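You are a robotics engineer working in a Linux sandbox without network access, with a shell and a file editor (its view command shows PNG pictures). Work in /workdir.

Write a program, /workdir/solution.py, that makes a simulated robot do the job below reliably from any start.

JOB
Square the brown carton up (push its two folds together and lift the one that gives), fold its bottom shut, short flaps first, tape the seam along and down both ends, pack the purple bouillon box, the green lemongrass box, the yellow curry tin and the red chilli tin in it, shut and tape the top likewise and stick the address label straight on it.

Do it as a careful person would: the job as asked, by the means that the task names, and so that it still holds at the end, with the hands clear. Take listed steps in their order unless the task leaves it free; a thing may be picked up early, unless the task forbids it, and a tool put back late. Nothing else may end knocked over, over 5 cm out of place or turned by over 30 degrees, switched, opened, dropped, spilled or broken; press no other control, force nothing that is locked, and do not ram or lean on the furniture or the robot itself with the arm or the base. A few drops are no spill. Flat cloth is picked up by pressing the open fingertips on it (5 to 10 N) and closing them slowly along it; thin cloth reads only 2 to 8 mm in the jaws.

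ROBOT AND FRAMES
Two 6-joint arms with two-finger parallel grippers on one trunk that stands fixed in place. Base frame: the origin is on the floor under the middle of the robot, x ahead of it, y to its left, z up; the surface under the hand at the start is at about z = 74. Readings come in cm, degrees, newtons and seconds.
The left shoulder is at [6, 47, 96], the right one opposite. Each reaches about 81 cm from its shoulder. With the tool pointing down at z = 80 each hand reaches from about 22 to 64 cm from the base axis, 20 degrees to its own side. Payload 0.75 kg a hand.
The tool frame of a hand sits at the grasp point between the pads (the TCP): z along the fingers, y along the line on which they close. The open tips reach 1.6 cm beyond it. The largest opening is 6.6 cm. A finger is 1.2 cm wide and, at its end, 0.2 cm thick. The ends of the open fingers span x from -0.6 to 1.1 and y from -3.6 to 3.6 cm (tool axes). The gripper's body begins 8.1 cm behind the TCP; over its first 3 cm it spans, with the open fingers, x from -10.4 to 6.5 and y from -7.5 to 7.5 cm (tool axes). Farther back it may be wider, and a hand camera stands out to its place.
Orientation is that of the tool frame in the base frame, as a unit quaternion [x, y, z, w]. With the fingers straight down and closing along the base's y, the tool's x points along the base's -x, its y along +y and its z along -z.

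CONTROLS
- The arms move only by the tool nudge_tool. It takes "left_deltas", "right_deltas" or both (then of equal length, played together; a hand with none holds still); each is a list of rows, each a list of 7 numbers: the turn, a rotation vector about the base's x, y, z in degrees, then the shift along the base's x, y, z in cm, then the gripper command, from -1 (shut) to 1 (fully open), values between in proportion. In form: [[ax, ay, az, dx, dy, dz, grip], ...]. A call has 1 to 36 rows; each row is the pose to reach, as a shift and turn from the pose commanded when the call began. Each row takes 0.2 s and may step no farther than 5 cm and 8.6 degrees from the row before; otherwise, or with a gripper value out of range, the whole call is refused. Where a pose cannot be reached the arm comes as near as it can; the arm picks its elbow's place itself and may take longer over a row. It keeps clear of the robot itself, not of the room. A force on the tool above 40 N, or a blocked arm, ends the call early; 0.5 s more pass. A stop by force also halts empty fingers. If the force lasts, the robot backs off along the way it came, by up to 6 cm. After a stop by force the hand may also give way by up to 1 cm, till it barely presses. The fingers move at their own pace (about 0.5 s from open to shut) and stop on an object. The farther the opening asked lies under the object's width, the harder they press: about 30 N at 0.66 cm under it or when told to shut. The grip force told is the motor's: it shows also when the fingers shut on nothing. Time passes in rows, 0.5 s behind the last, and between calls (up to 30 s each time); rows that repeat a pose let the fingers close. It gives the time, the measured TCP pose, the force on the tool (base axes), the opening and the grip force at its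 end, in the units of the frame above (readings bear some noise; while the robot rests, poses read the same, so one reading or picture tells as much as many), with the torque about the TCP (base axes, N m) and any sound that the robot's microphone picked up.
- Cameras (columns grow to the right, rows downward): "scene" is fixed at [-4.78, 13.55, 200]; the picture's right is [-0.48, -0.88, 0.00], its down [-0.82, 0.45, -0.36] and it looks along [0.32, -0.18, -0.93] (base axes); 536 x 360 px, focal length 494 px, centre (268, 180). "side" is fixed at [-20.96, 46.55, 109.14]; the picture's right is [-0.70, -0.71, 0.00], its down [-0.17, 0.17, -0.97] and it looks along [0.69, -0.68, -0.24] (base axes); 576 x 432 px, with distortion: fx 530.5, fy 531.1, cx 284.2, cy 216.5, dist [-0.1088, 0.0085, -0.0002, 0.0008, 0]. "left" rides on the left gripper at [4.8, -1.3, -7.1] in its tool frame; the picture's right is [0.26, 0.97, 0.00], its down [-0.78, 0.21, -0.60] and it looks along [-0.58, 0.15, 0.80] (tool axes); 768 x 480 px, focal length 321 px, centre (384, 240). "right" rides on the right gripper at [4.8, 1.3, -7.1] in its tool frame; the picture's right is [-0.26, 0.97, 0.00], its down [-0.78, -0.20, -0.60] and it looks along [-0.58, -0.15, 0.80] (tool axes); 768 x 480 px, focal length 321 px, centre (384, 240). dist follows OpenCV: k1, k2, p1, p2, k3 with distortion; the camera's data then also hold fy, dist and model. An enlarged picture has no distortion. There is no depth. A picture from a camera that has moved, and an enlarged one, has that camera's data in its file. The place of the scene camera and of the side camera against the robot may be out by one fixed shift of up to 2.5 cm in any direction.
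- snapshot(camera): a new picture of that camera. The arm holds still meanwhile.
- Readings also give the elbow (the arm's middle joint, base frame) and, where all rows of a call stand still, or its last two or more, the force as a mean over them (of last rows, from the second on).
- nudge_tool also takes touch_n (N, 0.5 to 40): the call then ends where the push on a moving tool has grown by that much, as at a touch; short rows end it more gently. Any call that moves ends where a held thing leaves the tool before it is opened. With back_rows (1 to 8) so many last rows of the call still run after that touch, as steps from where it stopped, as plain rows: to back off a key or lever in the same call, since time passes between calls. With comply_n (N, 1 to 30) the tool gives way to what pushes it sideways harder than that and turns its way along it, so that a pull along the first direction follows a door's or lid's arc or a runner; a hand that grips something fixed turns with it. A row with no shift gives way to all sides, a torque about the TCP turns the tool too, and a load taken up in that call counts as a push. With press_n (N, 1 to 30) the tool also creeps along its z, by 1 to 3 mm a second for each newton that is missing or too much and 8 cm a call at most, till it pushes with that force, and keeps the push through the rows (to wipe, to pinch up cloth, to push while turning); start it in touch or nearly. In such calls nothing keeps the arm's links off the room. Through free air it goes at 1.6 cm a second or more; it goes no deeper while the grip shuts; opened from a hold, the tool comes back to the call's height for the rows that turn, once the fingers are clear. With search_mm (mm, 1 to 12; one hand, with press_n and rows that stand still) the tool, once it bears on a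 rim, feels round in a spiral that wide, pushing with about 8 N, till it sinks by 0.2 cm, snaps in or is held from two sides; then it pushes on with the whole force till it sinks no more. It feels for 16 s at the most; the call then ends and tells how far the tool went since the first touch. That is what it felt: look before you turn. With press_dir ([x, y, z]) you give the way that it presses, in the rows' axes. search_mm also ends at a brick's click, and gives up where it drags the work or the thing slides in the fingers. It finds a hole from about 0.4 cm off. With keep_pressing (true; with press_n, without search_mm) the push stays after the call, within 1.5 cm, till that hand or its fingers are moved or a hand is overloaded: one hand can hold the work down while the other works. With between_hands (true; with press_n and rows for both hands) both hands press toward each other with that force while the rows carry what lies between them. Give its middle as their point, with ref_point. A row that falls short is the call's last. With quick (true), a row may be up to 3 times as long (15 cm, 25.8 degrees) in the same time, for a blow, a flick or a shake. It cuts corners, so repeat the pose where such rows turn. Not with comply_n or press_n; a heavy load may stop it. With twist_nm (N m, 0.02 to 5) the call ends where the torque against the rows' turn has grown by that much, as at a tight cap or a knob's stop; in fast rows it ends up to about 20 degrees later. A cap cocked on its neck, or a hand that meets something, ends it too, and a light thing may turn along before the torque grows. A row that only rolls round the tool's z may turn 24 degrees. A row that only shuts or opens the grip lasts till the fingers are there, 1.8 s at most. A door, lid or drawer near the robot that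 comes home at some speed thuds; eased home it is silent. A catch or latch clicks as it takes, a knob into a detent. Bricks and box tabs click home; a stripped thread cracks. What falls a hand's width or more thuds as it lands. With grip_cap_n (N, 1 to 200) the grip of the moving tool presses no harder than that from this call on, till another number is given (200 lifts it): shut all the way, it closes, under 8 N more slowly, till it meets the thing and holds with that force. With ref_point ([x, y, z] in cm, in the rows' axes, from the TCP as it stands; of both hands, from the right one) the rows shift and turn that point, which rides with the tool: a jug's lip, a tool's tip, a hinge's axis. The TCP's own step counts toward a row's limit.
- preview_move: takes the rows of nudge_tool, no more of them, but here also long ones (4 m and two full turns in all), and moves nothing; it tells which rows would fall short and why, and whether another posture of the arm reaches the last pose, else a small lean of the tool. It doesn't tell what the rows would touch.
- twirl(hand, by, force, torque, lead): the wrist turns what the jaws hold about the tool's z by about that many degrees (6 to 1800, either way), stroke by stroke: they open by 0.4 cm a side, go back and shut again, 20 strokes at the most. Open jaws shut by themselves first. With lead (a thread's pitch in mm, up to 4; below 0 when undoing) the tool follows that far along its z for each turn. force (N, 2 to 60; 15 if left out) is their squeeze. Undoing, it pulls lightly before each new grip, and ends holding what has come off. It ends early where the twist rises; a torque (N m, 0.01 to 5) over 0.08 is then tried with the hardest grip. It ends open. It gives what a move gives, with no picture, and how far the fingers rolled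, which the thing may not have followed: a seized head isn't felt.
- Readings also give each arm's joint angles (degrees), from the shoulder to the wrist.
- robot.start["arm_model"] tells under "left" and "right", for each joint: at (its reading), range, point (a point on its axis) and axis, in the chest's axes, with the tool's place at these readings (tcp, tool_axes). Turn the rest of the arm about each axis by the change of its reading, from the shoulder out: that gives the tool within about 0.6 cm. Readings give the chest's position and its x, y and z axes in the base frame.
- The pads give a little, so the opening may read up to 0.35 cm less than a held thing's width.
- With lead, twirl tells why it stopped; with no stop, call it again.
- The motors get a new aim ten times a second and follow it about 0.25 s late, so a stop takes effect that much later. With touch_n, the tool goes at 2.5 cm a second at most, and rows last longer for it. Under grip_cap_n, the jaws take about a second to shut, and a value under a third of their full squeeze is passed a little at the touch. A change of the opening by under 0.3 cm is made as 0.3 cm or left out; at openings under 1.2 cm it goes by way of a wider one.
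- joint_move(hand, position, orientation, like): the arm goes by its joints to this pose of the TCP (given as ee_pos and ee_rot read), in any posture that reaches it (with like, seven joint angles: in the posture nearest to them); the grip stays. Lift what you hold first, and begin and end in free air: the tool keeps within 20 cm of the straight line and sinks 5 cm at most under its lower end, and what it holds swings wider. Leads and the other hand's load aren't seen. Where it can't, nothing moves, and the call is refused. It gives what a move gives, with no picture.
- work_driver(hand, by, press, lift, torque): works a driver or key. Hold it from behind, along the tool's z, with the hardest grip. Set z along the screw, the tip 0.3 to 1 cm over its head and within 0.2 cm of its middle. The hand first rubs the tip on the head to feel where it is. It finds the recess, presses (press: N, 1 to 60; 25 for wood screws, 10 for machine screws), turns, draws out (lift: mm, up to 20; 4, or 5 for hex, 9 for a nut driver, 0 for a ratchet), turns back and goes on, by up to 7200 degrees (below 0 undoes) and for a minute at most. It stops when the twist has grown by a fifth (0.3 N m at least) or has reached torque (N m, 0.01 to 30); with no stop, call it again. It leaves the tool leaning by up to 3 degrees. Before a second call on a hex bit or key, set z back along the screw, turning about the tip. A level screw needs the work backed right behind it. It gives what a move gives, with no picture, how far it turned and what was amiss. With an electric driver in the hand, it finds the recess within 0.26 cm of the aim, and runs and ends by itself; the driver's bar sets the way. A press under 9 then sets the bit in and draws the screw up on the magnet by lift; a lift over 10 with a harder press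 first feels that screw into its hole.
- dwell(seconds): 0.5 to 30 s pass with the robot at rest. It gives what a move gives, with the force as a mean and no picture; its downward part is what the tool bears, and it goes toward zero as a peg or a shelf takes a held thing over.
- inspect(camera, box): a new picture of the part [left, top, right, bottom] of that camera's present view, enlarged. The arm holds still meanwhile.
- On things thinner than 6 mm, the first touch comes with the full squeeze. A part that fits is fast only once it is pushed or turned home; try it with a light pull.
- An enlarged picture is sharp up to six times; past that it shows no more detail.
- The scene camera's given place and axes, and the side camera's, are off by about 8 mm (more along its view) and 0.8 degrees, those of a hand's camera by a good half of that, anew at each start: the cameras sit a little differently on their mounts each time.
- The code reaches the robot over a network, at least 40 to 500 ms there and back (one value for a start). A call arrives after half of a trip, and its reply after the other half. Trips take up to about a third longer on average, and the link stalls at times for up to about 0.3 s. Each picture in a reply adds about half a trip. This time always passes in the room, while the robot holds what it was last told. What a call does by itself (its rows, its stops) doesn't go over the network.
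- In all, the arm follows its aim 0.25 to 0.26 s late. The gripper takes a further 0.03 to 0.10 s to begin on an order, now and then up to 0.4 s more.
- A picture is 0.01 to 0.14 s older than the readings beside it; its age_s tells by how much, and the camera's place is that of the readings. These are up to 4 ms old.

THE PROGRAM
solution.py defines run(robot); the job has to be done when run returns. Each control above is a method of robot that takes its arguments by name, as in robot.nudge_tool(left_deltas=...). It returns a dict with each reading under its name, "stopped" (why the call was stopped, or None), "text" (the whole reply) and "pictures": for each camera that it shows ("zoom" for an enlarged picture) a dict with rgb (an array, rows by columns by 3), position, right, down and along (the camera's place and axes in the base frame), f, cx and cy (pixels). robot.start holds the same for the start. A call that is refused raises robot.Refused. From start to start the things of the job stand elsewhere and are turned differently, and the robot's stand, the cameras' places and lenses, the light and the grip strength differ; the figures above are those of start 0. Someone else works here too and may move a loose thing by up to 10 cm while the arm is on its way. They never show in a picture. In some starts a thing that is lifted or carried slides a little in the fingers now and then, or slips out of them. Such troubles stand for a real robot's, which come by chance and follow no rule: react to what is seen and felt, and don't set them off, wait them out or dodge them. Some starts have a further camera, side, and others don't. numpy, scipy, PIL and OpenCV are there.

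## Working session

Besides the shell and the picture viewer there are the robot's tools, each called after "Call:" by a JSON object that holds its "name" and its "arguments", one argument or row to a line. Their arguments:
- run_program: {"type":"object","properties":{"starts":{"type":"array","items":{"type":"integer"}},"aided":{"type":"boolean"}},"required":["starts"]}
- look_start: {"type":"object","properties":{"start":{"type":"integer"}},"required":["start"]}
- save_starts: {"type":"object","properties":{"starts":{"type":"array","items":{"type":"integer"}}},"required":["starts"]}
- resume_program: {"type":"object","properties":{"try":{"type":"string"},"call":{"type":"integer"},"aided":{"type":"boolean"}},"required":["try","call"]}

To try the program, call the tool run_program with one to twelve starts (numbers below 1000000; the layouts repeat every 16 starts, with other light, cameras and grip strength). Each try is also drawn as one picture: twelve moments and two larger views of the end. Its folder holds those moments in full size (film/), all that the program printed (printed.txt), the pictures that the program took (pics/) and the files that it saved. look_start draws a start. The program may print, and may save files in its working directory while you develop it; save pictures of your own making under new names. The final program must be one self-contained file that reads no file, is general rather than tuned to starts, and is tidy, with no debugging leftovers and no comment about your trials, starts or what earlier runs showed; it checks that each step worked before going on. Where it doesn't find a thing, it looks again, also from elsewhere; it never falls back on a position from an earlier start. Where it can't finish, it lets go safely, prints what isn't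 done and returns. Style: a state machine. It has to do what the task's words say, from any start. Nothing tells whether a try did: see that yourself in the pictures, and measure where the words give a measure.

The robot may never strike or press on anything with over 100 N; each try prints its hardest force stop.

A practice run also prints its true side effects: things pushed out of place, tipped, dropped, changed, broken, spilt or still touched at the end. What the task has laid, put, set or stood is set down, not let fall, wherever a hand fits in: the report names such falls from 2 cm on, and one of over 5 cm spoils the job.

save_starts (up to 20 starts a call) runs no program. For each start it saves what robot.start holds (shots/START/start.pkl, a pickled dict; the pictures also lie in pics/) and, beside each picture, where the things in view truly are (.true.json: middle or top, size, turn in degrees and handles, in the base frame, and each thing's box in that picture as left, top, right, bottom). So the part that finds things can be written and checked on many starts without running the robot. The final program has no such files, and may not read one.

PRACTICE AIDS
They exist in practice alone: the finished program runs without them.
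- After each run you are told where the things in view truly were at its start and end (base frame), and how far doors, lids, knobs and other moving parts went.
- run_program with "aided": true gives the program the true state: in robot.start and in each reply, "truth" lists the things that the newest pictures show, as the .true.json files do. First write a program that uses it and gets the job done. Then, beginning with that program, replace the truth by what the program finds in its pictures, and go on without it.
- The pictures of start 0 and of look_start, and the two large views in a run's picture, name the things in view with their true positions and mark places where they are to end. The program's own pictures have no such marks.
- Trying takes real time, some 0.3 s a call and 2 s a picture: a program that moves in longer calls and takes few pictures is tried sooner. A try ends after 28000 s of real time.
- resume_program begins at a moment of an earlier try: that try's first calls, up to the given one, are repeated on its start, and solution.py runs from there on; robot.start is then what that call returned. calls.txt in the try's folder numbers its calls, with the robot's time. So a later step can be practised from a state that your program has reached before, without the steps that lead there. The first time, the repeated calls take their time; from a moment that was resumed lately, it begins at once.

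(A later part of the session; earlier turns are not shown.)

Call:
{"name": "run_program", "arguments": {
  "starts": [33,40,41,42,44,45,46,47],
  "aided": true
}}

```text
start 33: the program ran to its end; ended at 1369 s after 764 calls; force stops 0; side effects: none; picture: runs/100_start33/film.png
truly, at the start (base frame, cm): brown carton middle [32.6, -17.5, 74.2], turned -98.0 degrees; purple bouillon box middle [30.4, 2.6, 75.6], turned 13.0 degrees; brown carton inside top [28.1, -16.8, 81.8], turned -98.0 degrees; green lemongrass box middle [33.7, 12.2, 75.7], turned -3.0 degrees; yellow curry tin middle [43.0, 2.7, 75.9], turned -91.0 degrees; red chilli tin middle [45.0, 14.2, 75.8], turned 139.0 degrees; address label middle [57.8, 9.5, 81.5], turned -85.0 degrees; brown carton back wall middle [30.5, -32.3, 75.1], turned to 178.0 degrees (shut 90.0, open 0.0); brown carton left wall middle [33.0, -14.0, 74.8], turned to 2.0 degrees (shut 90.0, open 0.0); brown carton front top flap middle [41.4, -18.7, 74.2], turned to 0.0 degrees (shut 90.0, open 0.0); brown carton back top flap middle [39.3, -33.5, 75.1], turned to 0.0 degrees (shut 90.0, open 0.0); brown carton left top flap middle [41.4, -15.1, 74.8], turned to 0.0 degrees (shut 90.0, open 0.0); brown carton right wall middle [30.0, -35.8, 74.4], turned to 2.0 degrees (shut 90.0, open 0.0); brown carton right top flap middle [38.5, -36.9, 74.4], turned to -0.0 degrees (shut 90.0, open 0.0); brown carton front bottom flap middle [23.7, -16.2, 74.2], turned to 0.0 degrees (shut 90.0, open 0.0); brown carton back bottom flap middle [21.7, -31.1, 75.1], turned to 0.0 degrees (shut 90.0, open 0.0)
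truly, at the end (base frame, cm): brown carton middle [38.3, -21.5, 86.6], turned -38.0 degrees; purple bouillon box middle [30.4, 2.6, 75.6], turned 13.0 degrees; brown carton inside top [43.0, -15.4, 91.1], turned -38.0 degrees; green lemongrass box middle [33.7, 12.2, 75.7], turned -3.0 degrees; yellow curry tin middle [44.5, 4.4, 75.9], turned -91.0 degrees; red chilli tin middle [45.0, 14.2, 75.8], turned 139.0 degrees; address label middle [57.8, 9.5, 81.5], turned -85.0 degrees; wooden leg middle [36.1, -68.2, 78.0], turned -90.0 degrees; wooden leg middle [36.1, -73.8, 78.0], turned -90.0 degrees; wooden leg middle [36.1, -79.4, 78.0], turned -90.0 degrees; thumb nut middle [29.1, -66.3, 74.6], turned -90.0 degrees; thumb nut middle [29.1, -71.9, 74.6], turned -90.0 degrees; wooden leg middle [36.1, -85.0, 78.0], turned -90.0 degrees; green dip pot middle [26.2, 52.2, 75.8], turned -90.0 degrees; steel drip dish middle [49.6, -68.5, 75.0], turned -90.0 degrees; red tape gun middle [48.9, -55.3, 76.9], turned -3.0 degrees
truly, parts that move: brown carton back wall turns from 90 (shut) to 0 (open) degrees: 178 at the start, 45 to 178 on the way, 92.6 at the end; brown carton left wall turns from 90 (shut) to 0 (open) degrees: 2 at the start, 2 to 135 on the way, 87.4 at the end; brown carton front top flap turns from 90 (shut) to 0 (open) degrees: 0 at the start, 0 to 11.2 on the way, 1.1 at the end; brown carton back top flap turns from 90 (shut) to 0 (open) degrees: 0 at the start, -1.8 to 1.3 on the way, 0.2 at the end; brown carton left top flap turns from 90 (shut) to 0 (open) degrees: 0 at the start, 0 to 0 on the way, -0 at the end; brown carton right wall turns from 90 (shut) to 0 (open) degrees: 2 at the start, 2 to 135 on the way, 87.4 at the end; brown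 carton right top flap turns from 90 (shut) to 0 (open) degrees: -0 at the start, -0 to 0.2 on the way, 0.2 at the end; brown carton front bottom flap turns from 90 (shut) to 0 (open) degrees: 0 at the start, -1.5 to 90.4 on the way, 90.2 at the end
check_tape: the tape does not cover the seam and both ends
check_tape: the tape does not cover the seam and both ends
check_tape: the tape does not cover the seam and both ends
check_tape: the tape does not cover the seam and both ends
check_tape: the tape does not cover the seam and both ends
check_tape: the tape does not cover the seam and both ends
Not done: tape its bottom, pack the goods, fold its top, tape its top, stick the label on.

start 40: the program ran to its end; ended at 624 s after 420 calls; force stops 0; side effects: kit carton back bottom is still touched; kit carton front bottom is still touched; picture: runs/100_start40/film.png
truly, at the start (base frame, cm): brown carton middle [43.1, -2.4, 74.2], turned -76.0 degrees; purple bouillon box middle [36.5, 14.4, 75.6], turned 177.0 degrees; brown carton inside top [38.8, -3.4, 81.8], turned -76.0 degrees; green lemongrass box middle [39.8, 23.9, 75.7], turned 159.0 degrees; yellow curry tin middle [52.4, 16.5, 75.9], turned -108.0 degrees; red chilli tin middle [52.5, 27.1, 75.8], turned 156.0 degrees; address label middle [62.8, 21.5, 81.5], turned -105.0 degrees; blue toothpick holder middle [36.2, 43.5, 76.9], turned -90.0 degrees; black pepper shaker middle [43.4, 46.5, 76.8], turned -90.0 degrees; brown carton left bottom flap middle [34.1, -1.0, 74.8], turned to 0.0 degrees (shut 90.0, open 0.0); brown carton front bottom flap middle [34.5, -4.5, 74.2], turned to 0.0 degrees (shut 90.0, open 0.0); brown carton left wall middle [42.3, 1.0, 74.8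], turned to 2.0 degrees (shut 90.0, open 0.0); small sherry glass middle [36.2, 50.5, 76.8], turned -90.0 degrees; brown carton back bottom flap middle [38.0, -19.0, 75.1], turned to 0.0 degrees (shut 90.0, open 0.0); white salt shaker middle [43.4, 54.0, 76.8], turned -90.0 degrees; label feeder middle [65.3, 20.9, 77.7], turned -105.0 degrees
truly, at the end (base frame, cm): brown carton middle [36.2, -21.2, 86.6], turned -39.0 degrees; purple bouillon box middle [36.5, 14.4, 75.6], turned 177.0 degrees; brown carton inside top [41.0, -15.2, 91.1], turned -39.0 degrees; green lemongrass box middle [39.8, 23.9, 75.7], turned 159.0 degrees; yellow curry tin middle [52.4, 16.5, 75.9], turned -108.0 degrees; red chilli tin middle [52.5, 27.1, 75.8], turned 156.0 degrees; address label middle [62.8, 21.5, 81.5], turned -105.0 degrees; brown carton left bottom flap middle [35.4, -10.9, 91.2], turned to 91.8 degrees (shut 90.0, open 0.0); brown carton front bottom flap middle [38.6, -18.2, 91.7], turned to 90.3 degrees (shut 90.0, open 0.0); brown carton back bottom flap middle [43.9, -12.6, 91.7], turned to 90.4 degrees (shut 90.0, open 0.0); brown carton left wall middle [32.6, -8.4, 86.6], turned to 87.4 degrees (shut 90.0, open 0.0); brown carton back wall middle [46.3, -9.6, 86.6], turned to 92.6 degrees (shut 90.0, open 0.0); brown carton right bottom flap middle [47.1, -19.9, 91.2], turned to 92.4 degrees (shut 90.0, open 0.0); brown carton left top flap middle [32.6, -8.4, 78.2], turned to -0.0 degrees (shut 90.0, open 0.0); brown carton right wall middle [50.0, -22.4, 86.6], turned to 87.4 degrees (shut 90.0, open 0.0); brown carton back top flap middle [46.3, -9.7, 77.8], turned to 0.7 degrees (shut 90.0, open 0.0)
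truly, parts that move: brown carton left bottom flap turns from 90 (shut) to 0 (open) degrees: 0 at the start, 0 to 155.9 on the way, 91.8 at the end; brown carton front bottom flap turns from 90 (shut) to 0 (open) degrees: 0 at the start, 0 to 90.4 on the way, 90.3 at the end; brown carton left wall turns from 90 (shut) to 0 (open) degrees: 2 at the start, 2 to 135 on the way, 87.4 at the end; brown carton back bottom flap turns from 90 (shut) to 0 (open) degrees: 0 at the start, -27.7 to 90.4 on the way, 90.4 at the end; brown carton left top flap turns from 90 (shut) to 0 (open) degrees: 0 at the start, 0 to 0 on the way, -0 at the end; brown carton front top flap turns from 90 (shut) to 0 (open) degrees: 0 at the start, 0 to 11.2 on the way, 1.4 at the end; brown carton right bottom flap turns from 90 (shut) to 0 (open) degrees: -0 at the start, -0.1 to 154.1 on the way, 92.4 at the end; brown carton back wall turns from 90 (shut) to 0 (open) degrees: 178 at the start, 45 to 178 on the way, 92.6 at the end
check_tape: the tape does not cover the seam and both ends
fetch_gun: out of the right arm's reach
return_gun: stopped in row 21 (right hand): the held thing left the tool; the commanded pose is now the measured one
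check_tape: the tape does not cover the seam and both ends
fetch_gun: out of the right arm's reach
fetch_gun: out of the right arm's reach
fetch_gun: out of the right arm's reach
fetch_gun out of the right arm's reach

start 41: the program ran to its end; ended at 1073 s after 703 calls; force stops 0; side effects: none; picture: runs/100_start41/film.png
truly, at the start (base frame, cm): brown carton middle [48.3, -12.5, 74.2], turned -102.0 degrees; purple bouillon box middle [27.0, -9.3, 75.6], turned -124.0 degrees; brown carton inside top [43.9, -11.6, 81.8], turned -102.0 degrees; green lemongrass box middle [29.4, 8.9, 75.7], turned 153.0 degrees; yellow curry tin middle [44.8, 7.2, 75.9], turned -115.0 degrees; red chilli tin middle [36.9, 17.5, 75.8], turned 82.0 degrees; address label middle [56.7, 9.0, 81.5], turned -103.0 degrees; brown carton back bottom flap middle [36.5, -25.3, 75.1], turned to 0.0 degrees (shut 90.0, open 0.0); blue toothpick holder middle [26.2, 28.5, 76.9], turned -90.0 degrees; brown carton front bottom flap middle [39.6, -10.6, 74.2], turned to 0.0 degrees (shut 90.0, open 0.0); brown carton left bottom flap middle [40.7, -7.3, 74.8], turned to 0.0 degrees (shut 90.0, open 0.0); black pepper shaker middle [33.4, 31.5, 76.8], turned -90.0 degrees; brown carton right bottom flap middle [36.1, -28.8, 74.4], turned to -0.0 degrees (shut 90.0, open 0.0); brown carton back wall middle [45.2, -27.2, 75.1], turned to 178.0 degrees (shut 90.0, open 0.0); brown carton left wall middle [49.0, -9.1, 74.8], turned to 2.0 degrees (shut 90.0, open 0.0); small sherry glass middle [26.2, 35.5, 76.8], turned -90.0 degrees
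truly, at the end (base frame, cm): brown carton middle [47.6, -8.9, 79.2], turned -43.0 degrees; purple bouillon box middle [44.4, -12.7, 76.3], turned -44.0 degrees; brown carton inside top [42.3, -14.5, 74.8], turned -43.0 degrees; green lemongrass box middle [40.0, -17.6, 76.4], turned 134.0 degrees; yellow curry tin middle [44.9, -12.8, 79.8], turned 61.0 degrees; red chilli tin middle [39.7, -17.2, 79.9], turned -24.0 degrees; address label middle [45.4, -12.4, 84.5], turned -134.0 degrees; wooden leg middle [36.1, -68.2, 78.0], turned -90.0 degrees; wooden leg middle [36.1, -73.8, 78.0], turned -90.0 degrees; wooden leg middle [36.1, -79.4, 78.0], turned -90.0 degrees; thumb nut middle [29.1, -66.3, 74.6], turned -90.0 degrees; thumb nut middle [29.1, -71.9, 74.6], turned -90.0 degrees; wooden leg middle [36.1, -85.0, 78.0], turned -90.0 degrees; thumb nut middle [29.1, -77.5, 74.6], turned -90.0 degrees; green dip pot middle [26.2, 52.2, 75.8], turned -90.0 degrees; snuffer lid middle [27.1, -85.4, 75.1], turned -90.0 degrees
truly, parts that move: brown carton back bottom flap turns from 90 (shut) to 0 (open) degrees: 0 at the start, -28.5 to 90.5 on the way, 90 at the end; brown carton front bottom flap turns from 90 (shut) to 0 (open) degrees: 0 at the start, -1.5 to 90.4 on the way, 90 at the end; brown carton left bottom flap turns from 90 (shut) to 0 (open) degrees: 0 at the start, 0 to 154.5 on the way, 89.7 at the end; brown carton right bottom flap turns from 90 (shut) to 0 (open) degrees: -0 at the start, -0.6 to 156.2 on the way, 89.7 at the end; brown carton back wall turns from 90 (shut) to 0 (open) degrees: 178 at the start, 45 to 178 on the way, 92 at the end; brown carton left wall turns from 90 (shut) to 0 (open) degrees: 2 at the start, 2 to 135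 on the way, 88 at the end; brown carton back top flap turns from 90 (shut) to 0 (open) degrees: 0 at the start, -53.7 to 90.5 on the way, 90.4 at the end; brown carton left top flap turns from 90 (shut) to 0 (open) degrees: 0 at the start, 0 to 155 on the way, 94.4 at the end
pack: stopped in row 1 (right hand): the arm was blocked (hand on something outside); the commanded pose is now the measured one
The carton is packed, taped and labelled.

start 42: the program ran to its end; ended at 1448 s after 888 calls; force stops 2, the hardest at 45 N; side effects: none; picture: runs/100_start42/film.png
truly, at the start (base frame, cm): purple bouillon box middle [28.0, 6.3, 75.6], turned -37.0 degrees; brown carton inside top [28.8, -19.2, 81.8], turned -61.0 degrees; green lemongrass box middle [30.4, 16.5, 75.7], turned 3.0 degrees; yellow curry tin middle [50.6, 1.6, 75.9], turned 10.0 degrees; red chilli tin middle [39.7, 4.4, 75.8], turned 39.0 degrees; address label middle [57.0, 13.5, 81.5], turned -88.0 degrees; brown carton back wall middle [39.9, -30.2, 75.1], turned to 178.0 degrees (shut 90.0, open 0.0); brown carton back top flap middle [47.7, -25.9, 75.1], turned to 0.0 degrees (shut 90.0, open 0.0); brown carton back bottom flap middle [32.1, -34.4, 75.1], turned to 0.0 degrees (shut 90.0, open 0.0); brown carton right top flap middle [49.0, -29.2, 74.4], turned to -0.0 degrees (shut 90.0, open 0.0); brown carton left top flap middle [38.5, -9.9, 74.8], turned to 0.0 degrees (shut 90.0, open 0.0); brown carton right bottom flap middle [34.1, -37.3, 74.4], turned to -0.0 degrees (shut 90.0, open 0.0); brown carton front top flap middle [40.5, -12.8, 74.2], turned to 0.0 degrees (shut 90.0, open 0.0); brown carton left wall middle [31.0, -13.9, 74.8],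 turned to 2.0 degrees (shut 90.0, open 0.0); blue toothpick holder middle [26.2, 28.5, 76.9], turned -90.0 degrees; brown carton front bottom flap middle [24.9, -21.3, 74.2], turned to 0.0 degrees (shut 90.0, open 0.0)
truly, at the end (base frame, cm): brown carton middle [46.3, -10.1, 79.2], turned -46.0 degrees; purple bouillon box middle [44.6, -12.3, 76.3], turned 134.0 degrees; brown carton inside top [40.8, -15.5, 74.8], turned -46.0 degrees; green lemongrass box middle [37.8, -19.3, 76.4], turned -52.0 degrees; yellow curry tin middle [41.4, -11.7, 79.8], turned -116.0 degrees; red chilli tin middle [42.6, -17.1, 76.6], turned 129.0 degrees; address label middle [57.0, 13.5, 81.5], turned -88.0 degrees; brown carton right top flap middle [46.0, -21.1, 83.5], turned to 96.2 degrees (shut 90.0, open 0.0); brown carton left top flap middle [35.7, -10.0, 85.6], turned to 63.5 degrees (shut 90.0, open 0.0); brown carton right wall middle [48.8, -23.8, 79.2], turned to 87.4 degrees (shut 90.0, open 0.0); brown carton left wall middle [33.3, -7.6, 79.2], turned to 87.4 degrees (shut 90.0, open 0.0); brown carton back top flap middle [35.4, -21.5, 88.1], turned to -6.1 degrees (shut 90.0, open 0.0); brown carton front top flap middle [46.9, -9.6, 88.0], turned to -12.4 degrees (shut 90.0, open 0.0); brown carton right bottom flap middle [46.0, -21.1, 74.5], turned to 89.7 degrees (shut 90.0, open 0.0); brown carton back wall middle [35.7, -21.2, 79.2], turned to 92.6 degrees (shut 90.0, open 0.0); brown carton left bottom flap middle [36.0, -10.3, 74.5], turned to 89.7 degrees (shut 90.0, open 0.0)
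truly, parts that move: brown carton back wall turns from 90 (shut) to 0 (open) degrees: 178 at the start, 45 to 178 on the way, 92.6 at the end; brown carton back top flap turns from 90 (shut) to 0 (open) degrees: 0 at the start, -53.8 to 9.9 on the way, -6.1 at the end; brown carton back bottom flap turns from 90 (shut) to 0 (open) degrees: 0 at the start, -28.8 to 90.4 on the way, 90 at the end; brown carton right top flap turns from 90 (shut) to 0 (open) degrees: -0 at the start, -0.1 to 158.7 on the way, 96.2 at the end; brown carton left top flap turns from 90 (shut) to 0 (open) degrees: 0 at the start, -0.9 to 106.4 on the way, 63.5 at the end; brown carton right bottom flap turns from 90 (shut) to 0 (open) degrees: -0 at the start, -0.1 to 160.1 on the way, 89.7 at the end; brown carton front top flap turns from 90 (shut) to 0 (open) degrees: 0 at the start, -51.9 to 11.7 on the way, -12.4 at the end; brown carton left wall turns from 90 (shut) to 0 (open) degrees: 2 at the start, 2 to 135 on the way, 87.4 at the end
hang_gun: cannot see how the gun hangs
check_tape: the tape does not cover the seam and both ends
hang_gun: stopped in row 4 (right hand): the force on the tool passed its limit at 45 N (the readings are from after the stop); the commanded pose is now the measured one
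short_flaps: a short flap has sprung back
long_flaps: stopped in row 20 (right hand): the force on the tool passed its limit at 45 N (the readings are from after the stop); the commanded pose is now the measured one
short_flaps: a short flap has sprung back
short_flaps: a short flap has sprung back
short_flaps a short flap has sprung back

start 44: the program ran to its end; ended at 832 s after 634 calls; force stops 0; side effects: green lemongrass box was let fall 2 cm into its place; picture: runs/100_start44/film.png
truly, at the start (base frame, cm): brown carton middle [44.7, -16.9, 74.2], turned -100.0 degrees; purple bouillon box middle [27.9, 3.5, 75.6], turned -11.0 degrees; brown carton inside top [40.3, -16.2, 81.8], turned -100.0 degrees; green lemongrass box middle [28.2, 14.9, 75.7], turned -58.0 degrees; yellow curry tin middle [42.8, 2.9, 75.9], turned -108.0 degrees; red chilli tin middle [41.8, 12.6, 75.8], turned 168.0 degrees; address label middle [52.9, 11.5, 81.5], turned -93.0 degrees; blue toothpick holder middle [26.2, 28.5, 76.9], turned -90.0 degrees; black pepper shaker middle [33.4, 31.5, 76.8], turned -90.0 degrees; label feeder middle [55.5, 11.3, 77.7], turned -93.0 degrees; brown carton back bottom flap middle [33.4, -30.3, 75.1], turned to 0.0 degrees (shut 90.0, open 0.0); brown carton left bottom flap middle [36.9, -12.1, 74.8], turned to 0.0 degrees (shut 90.0, open 0.0); small sherry glass middle [26.2, 35.5, 76.8], turned -90.0 degrees; brown carton back wall middle [42.2, -31.7, 75.1], turned to 178.0 degrees (shut 90.0, open 0.0); brown carton front bottom flap middle [35.9, -15.5, 74.2], turned to 0.0 degrees (shut 90.0, open 0.0); brown carton right bottom flap middle [33.2, -33.8, 74.4], turned to -0.0 degrees (shut 90.0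, open 0.0)
truly, at the end (base frame, cm): brown carton middle [45.9, -7.5, 79.2], turned -46.0 degrees; purple bouillon box middle [42.5, -11.3, 76.3], turned -47.0 degrees; brown carton inside top [40.4, -12.9, 74.8], turned -46.0 degrees; green lemongrass box middle [37.8, -15.7, 76.4], turned 132.0 degrees; yellow curry tin middle [42.4, -11.6, 79.8], turned 25.0 degrees; red chilli tin middle [41.8, 12.6, 75.8], turned 168.0 degrees; address label middle [52.9, 11.4, 81.5], turned -93.0 degrees; wooden leg middle [36.1, -68.2, 78.0], turned -90.0 degrees; wooden leg middle [36.1, -73.8, 78.0], turned -90.0 degrees; wooden leg middle [36.1, -79.4, 78.0], turned -90.0 degrees; thumb nut middle [29.1, -66.3, 74.6], turned -90.0 degrees; thumb nut middle [29.1, -71.9, 74.6], turned -90.0 degrees; wooden leg middle [36.1, -85.0, 78.0], turned -90.0 degrees; thumb nut middle [29.1, -77.5, 74.6], turned -90.0 degrees; green dip pot middle [26.2, 52.2, 75.8], turned -90.0 degrees; snuffer lid middle [27.1, -85.4, 75.1], turned -90.0 degrees
truly, parts that move: brown carton back bottom flap turns from 90 (shut) to 0 (open) degrees: 0 at the start, -25.5 to 90.5 on the way, 90.3 at the end; brown carton left bottom flap turns from 90 (shut) to 0 (open) degrees: 0 at the start, 0 to 154.1 on the way, 89.9 at the end; brown carton back wall turns from 90 (shut) to 0 (open) degrees: 178 at the start, 45 to 178 on the way, 92.6 at the end; brown carton front bottom flap turns from 90 (shut) to 0 (open) degrees: 0 at the start, -1.3 to 90.4 on the way, 90.2 at the end; brown carton right bottom flap turns from 90 (shut) to 0 (open) degrees: -0 at the start, -0.1 to 157.4 on the way, 89.9 at the end; brown carton right wall turns from 90 (shut) to 0 (open) degrees: 2 at the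 start, 2 to 88.9 on the way, 87.4 at the end; brown carton left wall turns from 90 (shut) to 0 (open) degrees: 2 at the start, 2 to 135 on the way, 87.4 at the end; brown carton back top flap turns from 90 (shut) to 0 (open) degrees: 0 at the start, -53.4 to 1.3 on the way, -24.1 at the end
pack: a finger has landed on the red chilli tin
pack: a finger has landed on the red chilli tin
pack: a finger has landed on the red chilli tin
pack: a finger has landed on the red chilli tin
pack: a finger has landed on the red chilli tin
pack: a finger has landed on the red chilli tin
Not done: pack the goods, fold its top, tape its top, stick the label on.

start 45: the program ran to its end; ended at 344 s after 231 calls; force stops 0; side effects: none; picture: runs/100_start45/film.png
truly, at the start (base frame, cm): purple bouillon box middle [33.8, -0.9, 75.6], turned 157.0 degrees; brown carton inside top [38.3, -24.2, 81.8], turned -82.0 degrees; green lemongrass box middle [32.9, 10.7, 75.7], turned -48.0 degrees; yellow curry tin middle [44.5, -6.1, 75.9], turned -116.0 degrees; red chilli tin middle [52.9, 10.4, 75.8], turned -53.0 degrees; address label middle [61.4, 6.8, 81.5], turned -93.0 degrees; brown carton back wall middle [44.9, -38.4, 75.1], turned to 178.0 degrees (shut 90.0, open 0.0); brown carton back bottom flap middle [36.1, -39.7, 75.1], turned to 0.0 degrees (shut 90.0, open 0.0); brown carton front bottom flap middle [33.9, -24.9, 74.2], turned to 0.0 degrees (shut 90.0, open 0.0); brown carton left wall middle [42.2, -20.1, 74.8], turned to 2.0 degrees (shut 90.0, open 0.0); brown carton left bottom flap middle [33.8, -21.4, 74.8], turned to 0.0 degrees (shut 90.0, open 0.0); brown carton right wall middle [45.4, -41.9, 74.4], turned to 2.0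 degrees (shut 90.0, open 0.0); brown carton right bottom flap middle [37.0, -43.1, 74.4], turned to -0.0 degrees (shut 90.0, open 0.0); brown carton back top flap middle [53.7, -37.1, 75.1], turned to 0.0 degrees (shut 90.0, open 0.0); brown carton front top flap middle [51.5, -22.3, 74.2], turned to 0.0 degrees (shut 90.0, open 0.0); brown carton left top flap middle [50.6, -18.9, 74.8], turned to 0.0 degrees (shut 90.0, open 0.0)
truly, at the end (base frame, cm): brown carton middle [42.7, -23.6, 74.2], turned -82.0 degrees; purple bouillon box middle [33.8, -0.9, 75.6], turned 157.0 degrees; brown carton inside top [38.3, -24.2, 81.8], turned -82.0 degrees; green lemongrass box middle [32.9, 10.7, 75.7], turned -48.0 degrees; yellow curry tin middle [44.5, -6.1, 75.9], turned -116.0 degrees; red chilli tin middle [52.9, 10.4, 75.8], turned -53.0 degrees; address label middle [61.4, 6.8, 81.5], turned -93.0 degrees; wooden leg middle [41.1, -73.2, 78.0], turned -90.0 degrees; wooden leg middle [41.1, -78.8, 78.0], turned -90.0 degrees; thumb nut middle [34.1, -71.3, 74.6], turned -90.0 degrees; thumb nut middle [34.1, -76.9, 74.6], turned -90.0 degrees; wooden leg middle [41.1, -84.4, 78.0], turned -90.0 degrees; thumb nut middle [34.1, -82.5, 74.6], turned -90.0 degrees; wooden leg middle [41.1, -90.0, 78.0], turned -90.0 degrees; green dip pot middle [31.2, 47.2, 75.8], turned -90.0 degrees; snuffer lid middle [32.1, -90.4, 75.1], turned -90.0 degrees
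truly, parts that move: brown carton back wall turns from 90 (shut) to 0 (open) degrees: 178 at the start, 178 to 178 on the way, 178 at the end; brown carton back bottom flap turns from 90 (shut) to 0 (open) degrees: 0 at the start, 0 to 0 on the way, 0 at the end; brown carton front bottom flap turns from 90 (shut) to 0 (open) degrees: 0 at the start, 0 to 0 on the way, 0 at the end; brown carton left wall turns from 90 (shut) to 0 (open) degrees: 2 at the start, 2 to 2 on the way, 2 at the end; brown carton left bottom flap turns from 90 (shut) to 0 (open) degrees: 0 at the start, 0 to 0 on the way, 0 at the end; brown carton right wall turns from 90 (shut) to 0 (open) degrees: 2 at the start, 2 to 2 on the way, 2 at the end; brown carton right bottom flap turns from 90 (shut) to 0 (open) degrees: -0 at the start, -0 to -0 on the way, -0 at the end; brown carton back top flap turns from 90 (shut) to 0 (open) degrees: 0 at the start, 0 to 0 on the way, 0 at the end
calibrate: the left camera's pictures of the carton do not agree
calibrate: the left camera's pictures of the carton do not agree
calibrate: the left camera's pictures of the carton do not agree
calibrate: the left camera's pictures of the carton do not agree
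calibrate: the left camera's pictures of the carton do not agree
calibrate: the left camera's pictures of the carton do not agree
Not done: square the carton, fold its bottom, tape its bottom, pack the goods, fold its top, tape its top, stick the label on.

start 46: the program ran to its end; ended at 1051 s after 643 calls; force stops 0; side effects: kit curry was dropped, not set down; yellow curry tin was let fall 8 cm into its place; picture: runs/100_start46/film.png
truly, at the start (base frame, cm): brown carton middle [45.7, -15.0, 74.2], turned -107.0 degrees; purple bouillon box middle [33.1, 17.8, 75.6], turned -164.0 degrees; brown carton inside top [41.4, -13.7, 81.8], turned -107.0 degrees; green lemongrass box middle [38.8, 5.1, 75.7], turned -9.0 degrees; yellow curry tin middle [50.1, 3.6, 75.9], turned 94.0 degrees; red chilli tin middle [54.8, 19.6, 75.8], turned -161.0 degrees; address label middle [59.1, 6.7, 81.5], turned -92.0 degrees; brown carton left bottom flap middle [38.6, -9.2, 74.8], turned to 0.0 degrees (shut 90.0, open 0.0); brown carton front bottom flap middle [37.2, -12.4, 74.2], turned to 0.0 degrees (shut 90.0, open 0.0); brown carton left wall middle [46.7, -11.6, 74.8], turned to 2.0 degrees (shut 90.0, open 0.0); brown carton back bottom flap middle [32.9, -26.8, 75.1], turned to 0.0 degrees (shut 90.0, open 0.0); brown carton right bottom flap middle [32.3, -30.3, 74.4], turned to -0.0 degrees (shut 90.0, open 0.0); brown carton back wall middle [41.4, -29.3, 75.1], turned to 178.0 degrees (shut 90.0, open 0.0); brown carton left top flap middle [54.8, -14.0, 74.8], turned to 0.0 degrees (shut 90.0, open 0.0); brown carton front top flap middle [54.2, -17.5, 74.2], turned to 0.0 degrees (shut 90.0, open 0.0); blue toothpick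 holder middle [31.2, 33.5, 76.9], turned -90.0 degrees
truly, at the end (base frame, cm): brown carton middle [45.7, -9.7, 79.2], turned -50.0 degrees; purple bouillon box middle [43.7, -12.3, 76.3], turned 137.0 degrees; brown carton inside top [39.9, -14.6, 74.8], turned -50.0 degrees; green lemongrass box middle [37.1, -16.7, 76.4], turned 131.0 degrees; yellow curry tin middle [32.6, 20.8, 76.5], turned 23.0 degrees; red chilli tin middle [54.8, 19.6, 75.8], turned -161.0 degrees; address label middle [59.1, 6.7, 81.5], turned -92.0 degrees; blue toothpick holder middle [31.2, 33.5, 76.9], turned -90.0 degrees; black pepper shaker middle [38.4, 36.5, 76.8], turned -90.0 degrees; brown carton left wall middle [32.8, -6.4, 79.2], turned to 87.4 degrees (shut 90.0, open 0.0); brown carton left top flap middle [32.8, -6.4, 87.7], turned to -0.0 degrees (shut 90.0, open 0.0); wooden leg middle [41.1, -68.8, 78.0], turned -90.0 degrees; wooden leg middle [41.1, -74.4, 78.0], turned -90.0 degrees; wooden leg middle [41.1, -63.2, 78.0], turned -90.0 degrees; brown carton left bottom flap middle [35.4, -9.2, 74.6], turned to 90.0 degrees (shut 90.0, open 0.0); wooden leg middle [41.1, -80.0, 78.0], turned -90.0 degrees
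truly, parts that move: brown carton left bottom flap turns from 90 (shut) to 0 (open) degrees: 0 at the start, 0 to 150.1 on the way, 90 at the end; brown carton front bottom flap turns from 90 (shut) to 0 (open) degrees: 0 at the start, -1.5 to 90.3 on the way, 90.2 at the end; brown carton left wall turns from 90 (shut) to 0 (open) degrees: 2 at the start, 2 to 135 on the way, 87.4 at the end; brown carton back bottom flap turns from 90 (shut) to 0 (open) degrees: 0 at the start, -26.7 to 90.4 on the way, 90.3 at the end; brown carton right bottom flap turns from 90 (shut) to 0 (open) degrees: -0 at the start, -0.1 to 159 on the way, 90 at the end; brown carton back wall turns from 90 (shut) to 0 (open) degrees: 178 at the start, 45 to 178 on the way, 92.6 at the end; brown carton left top flap turns from 90 (shut) to 0 (open) degrees: 0 at the start, 0 to 0 on the way, -0 at the end; brown carton front top flap turns from 90 (shut) to 0 (open) degrees: 0 at the start, -52.4 to 3.3 on the way, -24.8 at the end
pack: the purple bouillon box is not where it was
pack: a finger has landed on the purple bouillon box
pack: stopped (left hand): the held thing left the tool; the commanded pose is now the measured one
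while letting go: lost the yellow curry tin
pack: did not find the yellow curry tin
pack: did not find the yellow curry tin
pack: the yellow curry tin is not where it was
pack: did not find the yellow curry tin
pack the yellow curry tin is not where it was

start 47: the program ran to its end; ended at 823 s after 552 calls; force stops 1, the hardest at 40 N; side effects: none; picture: runs/100_start47/film.png
truly, at the start (base frame, cm): brown carton middle [45.5, -8.9, 74.2], turned -102.0 degrees; purple bouillon box middle [31.0, 7.4, 75.6], turned 2.0 degrees; brown carton inside top [41.2, -8.0, 81.8], turned -102.0 degrees; green lemongrass box middle [35.3, 17.6, 75.7], turned 170.0 degrees; yellow curry tin middle [47.6, 11.3, 75.9], turned 104.0 degrees; red chilli tin middle [47.9, 21.3, 75.8], turned 159.0 degrees; address label middle [58.3, 16.7, 81.5], turned -80.0 degrees; brown carton back bottom flap middle [33.8, -21.8, 75.1], turned to 0.0 degrees (shut 90.0, open 0.0); brown carton back wall middle [42.5, -23.6, 75.1], turned to 178.0 degrees (shut 90.0, open 0.0); brown carton front bottom flap middle [36.8, -7.2, 74.2], turned to 0.0 degrees (shut 90.0, open 0.0); brown carton left bottom flap middle [37.9, -3.8, 74.8], turned to 0.0 degrees (shut 90.0, open 0.0); brown carton left wall middle [46.2, -5.5, 74.8], turned to 2.0 degrees (shut 90.0, open 0.0); brown carton right bottom flap middle [33.5, -25.4, 74.4], turned to -0.0 degrees (shut 90.0, open 0.0); brown carton right wall middle [41.8, -27.1, 74.4], turned to 2.0 degrees (shut 90.0, open 0.0); brown carton back top flap middle [51.2, -25.4, 75.1], turned to 0.0 degrees (shut 90.0, open 0.0); brown carton front top flap middle [54.2, -10.7, 74.2], turned to 0.0 degrees (shut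 90.0, open 0.0)
truly, at the end (base frame, cm): brown carton middle [64.2, -37.5, 79.2], turned -90.0 degrees; purple bouillon box middle [59.4, -43.4, 76.3], turned 103.0 degrees; brown carton inside top [56.5, -37.6, 74.8], turned -90.0 degrees; green lemongrass box middle [52.8, -43.3, 76.4], turned 99.0 degrees; yellow curry tin middle [60.9, -46.1, 79.8], turned -15.0 degrees; red chilli tin middle [52.3, -46.8, 79.9], turned -137.0 degrees; address label middle [58.3, 16.7, 81.5], turned -80.0 degrees; wooden leg middle [36.1, -68.8, 78.0], turned -90.0 degrees; wooden leg middle [36.1, -63.2, 78.0], turned -90.0 degrees; wooden leg middle [36.1, -74.4, 78.0], turned -90.0 degrees; wooden leg middle [36.1, -80.0, 78.0], turned -90.0 degrees; thumb nut middle [29.1, -66.9, 74.6], turned -90.0 degrees; thumb nut middle [29.1, -72.5, 74.6], turned -90.0 degrees; thumb nut middle [29.1, -61.3, 74.6], turned -90.0 degrees; snuffer lid middle [27.1, -80.4, 75.1], turned -90.0 degrees; red tape gun middle [39.7, -50.8, 76.9], turned -12.0 degrees
truly, parts that move: brown carton back bottom flap turns from 90 (shut) to 0 (open) degrees: 0 at the start, -26.1 to 90.5 on the way, 90.2 at the end; brown carton back wall turns from 90 (shut) to 0 (open) degrees: 178 at the start, 45 to 178 on the way, 92.5 at the end; brown carton front bottom flap turns from 90 (shut) to 0 (open) degrees: 0 at the start, -0.3 to 90.4 on the way, 90.2 at the end; brown carton left bottom flap turns from 90 (shut) to 0 (open) degrees: 0 at the start, 0 to 154.5 on the way, 89.9 at the end; brown carton left wall turns from 90 (shut) to 0 (open) degrees: 2 at the start, 2 to 135 on the way, 87.5 at the end; brown carton right bottom flap turns from 90 (shut) to 0 (open) degrees: -0 at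 the start, -0.1 to 156.3 on the way, 89.9 at the end; brown carton right wall turns from 90 (shut) to 0 (open) degrees: 2 at the start, 2 to 135 on the way, 87.5 at the end; brown carton back top flap turns from 90 (shut) to 0 (open) degrees: 0 at the start, -53.8 to 2.8 on the way, -26.1 at the end
short_flaps: stopped in row 12 (left hand): the force on the tool passed its limit at 40 N (the readings are from after the stop); the commanded pose is now the measured one
short_flaps: the carton does not look as it should
short_flaps: the carton does not look as it should
short_flaps: the carton does not look as it should
short_flaps: the carton does not look as it should
short_flaps: the carton does not look as it should
Not done: fold its top, tape its top, stick the label on.
```

```bash
cd /workdir && cat tmp/mc.txt | tail -30 && wc -l src/*.py && ls runs | tail -12
```

```text
0 ['FAIL purple [29. -2. 63.]', '2', '1', '1', 'FAIL purple [28. -3. 63.]', '2', '0', '0']
1 ['FAIL purple [26. -4. 13.]', '0', '1', '1', 'FAIL purple [26. -3. 13.]', '1', 'FAIL yellow [47. -3.  0.]', '1']
2 ['0', '1', '1', '1', '0', '1', 'FAIL yellow [ 49.   3. -79.]', '1']
3 ['1', '1', '0', '2', '1', '0', '1']
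4 ['0', '1', '1', '1', '0', '1', '1', '1']
5 ['2', '1', '1', '0', '2', '1', 'FAIL yellow [ 46.  -3. -90.]', '1']
6 ['0', '1', '1', 'FAIL red ch [ 63.  10. 130.]', '1', '1', '1', '1']
7 ['1', '0', '1', '1', '0', '0']
8 ['1', '1', 'FAIL yellow [  59.   13. -108.]', '1', '1', '1', '1', '1']
9 ['2', '1', 'FAIL yellow [  47.   -1. -115.]', '0', '2', '1', '0', '0']
10 ['FAIL purple [ 27.  -3. -37.]', '1', 'FAIL yellow [53. -8. 10.]', '0', '1', '1', '1', '1']
11 ['0', '1', '1', '1', '1', '1', '1', '1']
12 ['0', 'FAIL yellow [50.  1.  0.]', '1', 'FAIL purple [ 26.  -3. -11.]', '0', '0', '1']
13 ['FAIL purple [ 53.  -3. 150.]', '1', '1', '1', 'FAIL purple [ 50.  -3. 150.]', '1', '1', '1']
14 ['1', '0', 'FAIL yellow [50. -1. 80.]', '1', '1', '1', '1', '1']
15 ['FAIL purple [28. -1.  2.]', '1', '1', '1', '2', '1', '0', '1']
  163 src/p1_geometry.py
  337 src/p2_arms.py
  270 src/p3_vision.py
  217 src/p4_things.py
  212 src/p5_bench.py
  767 src/p6_job.py
 1966 total
096_start36
097_start34
098_start34
099_start34
100_start33
100_start40
100_start41
100_start42
100_start44
100_start45
100_start46
100_start47
```

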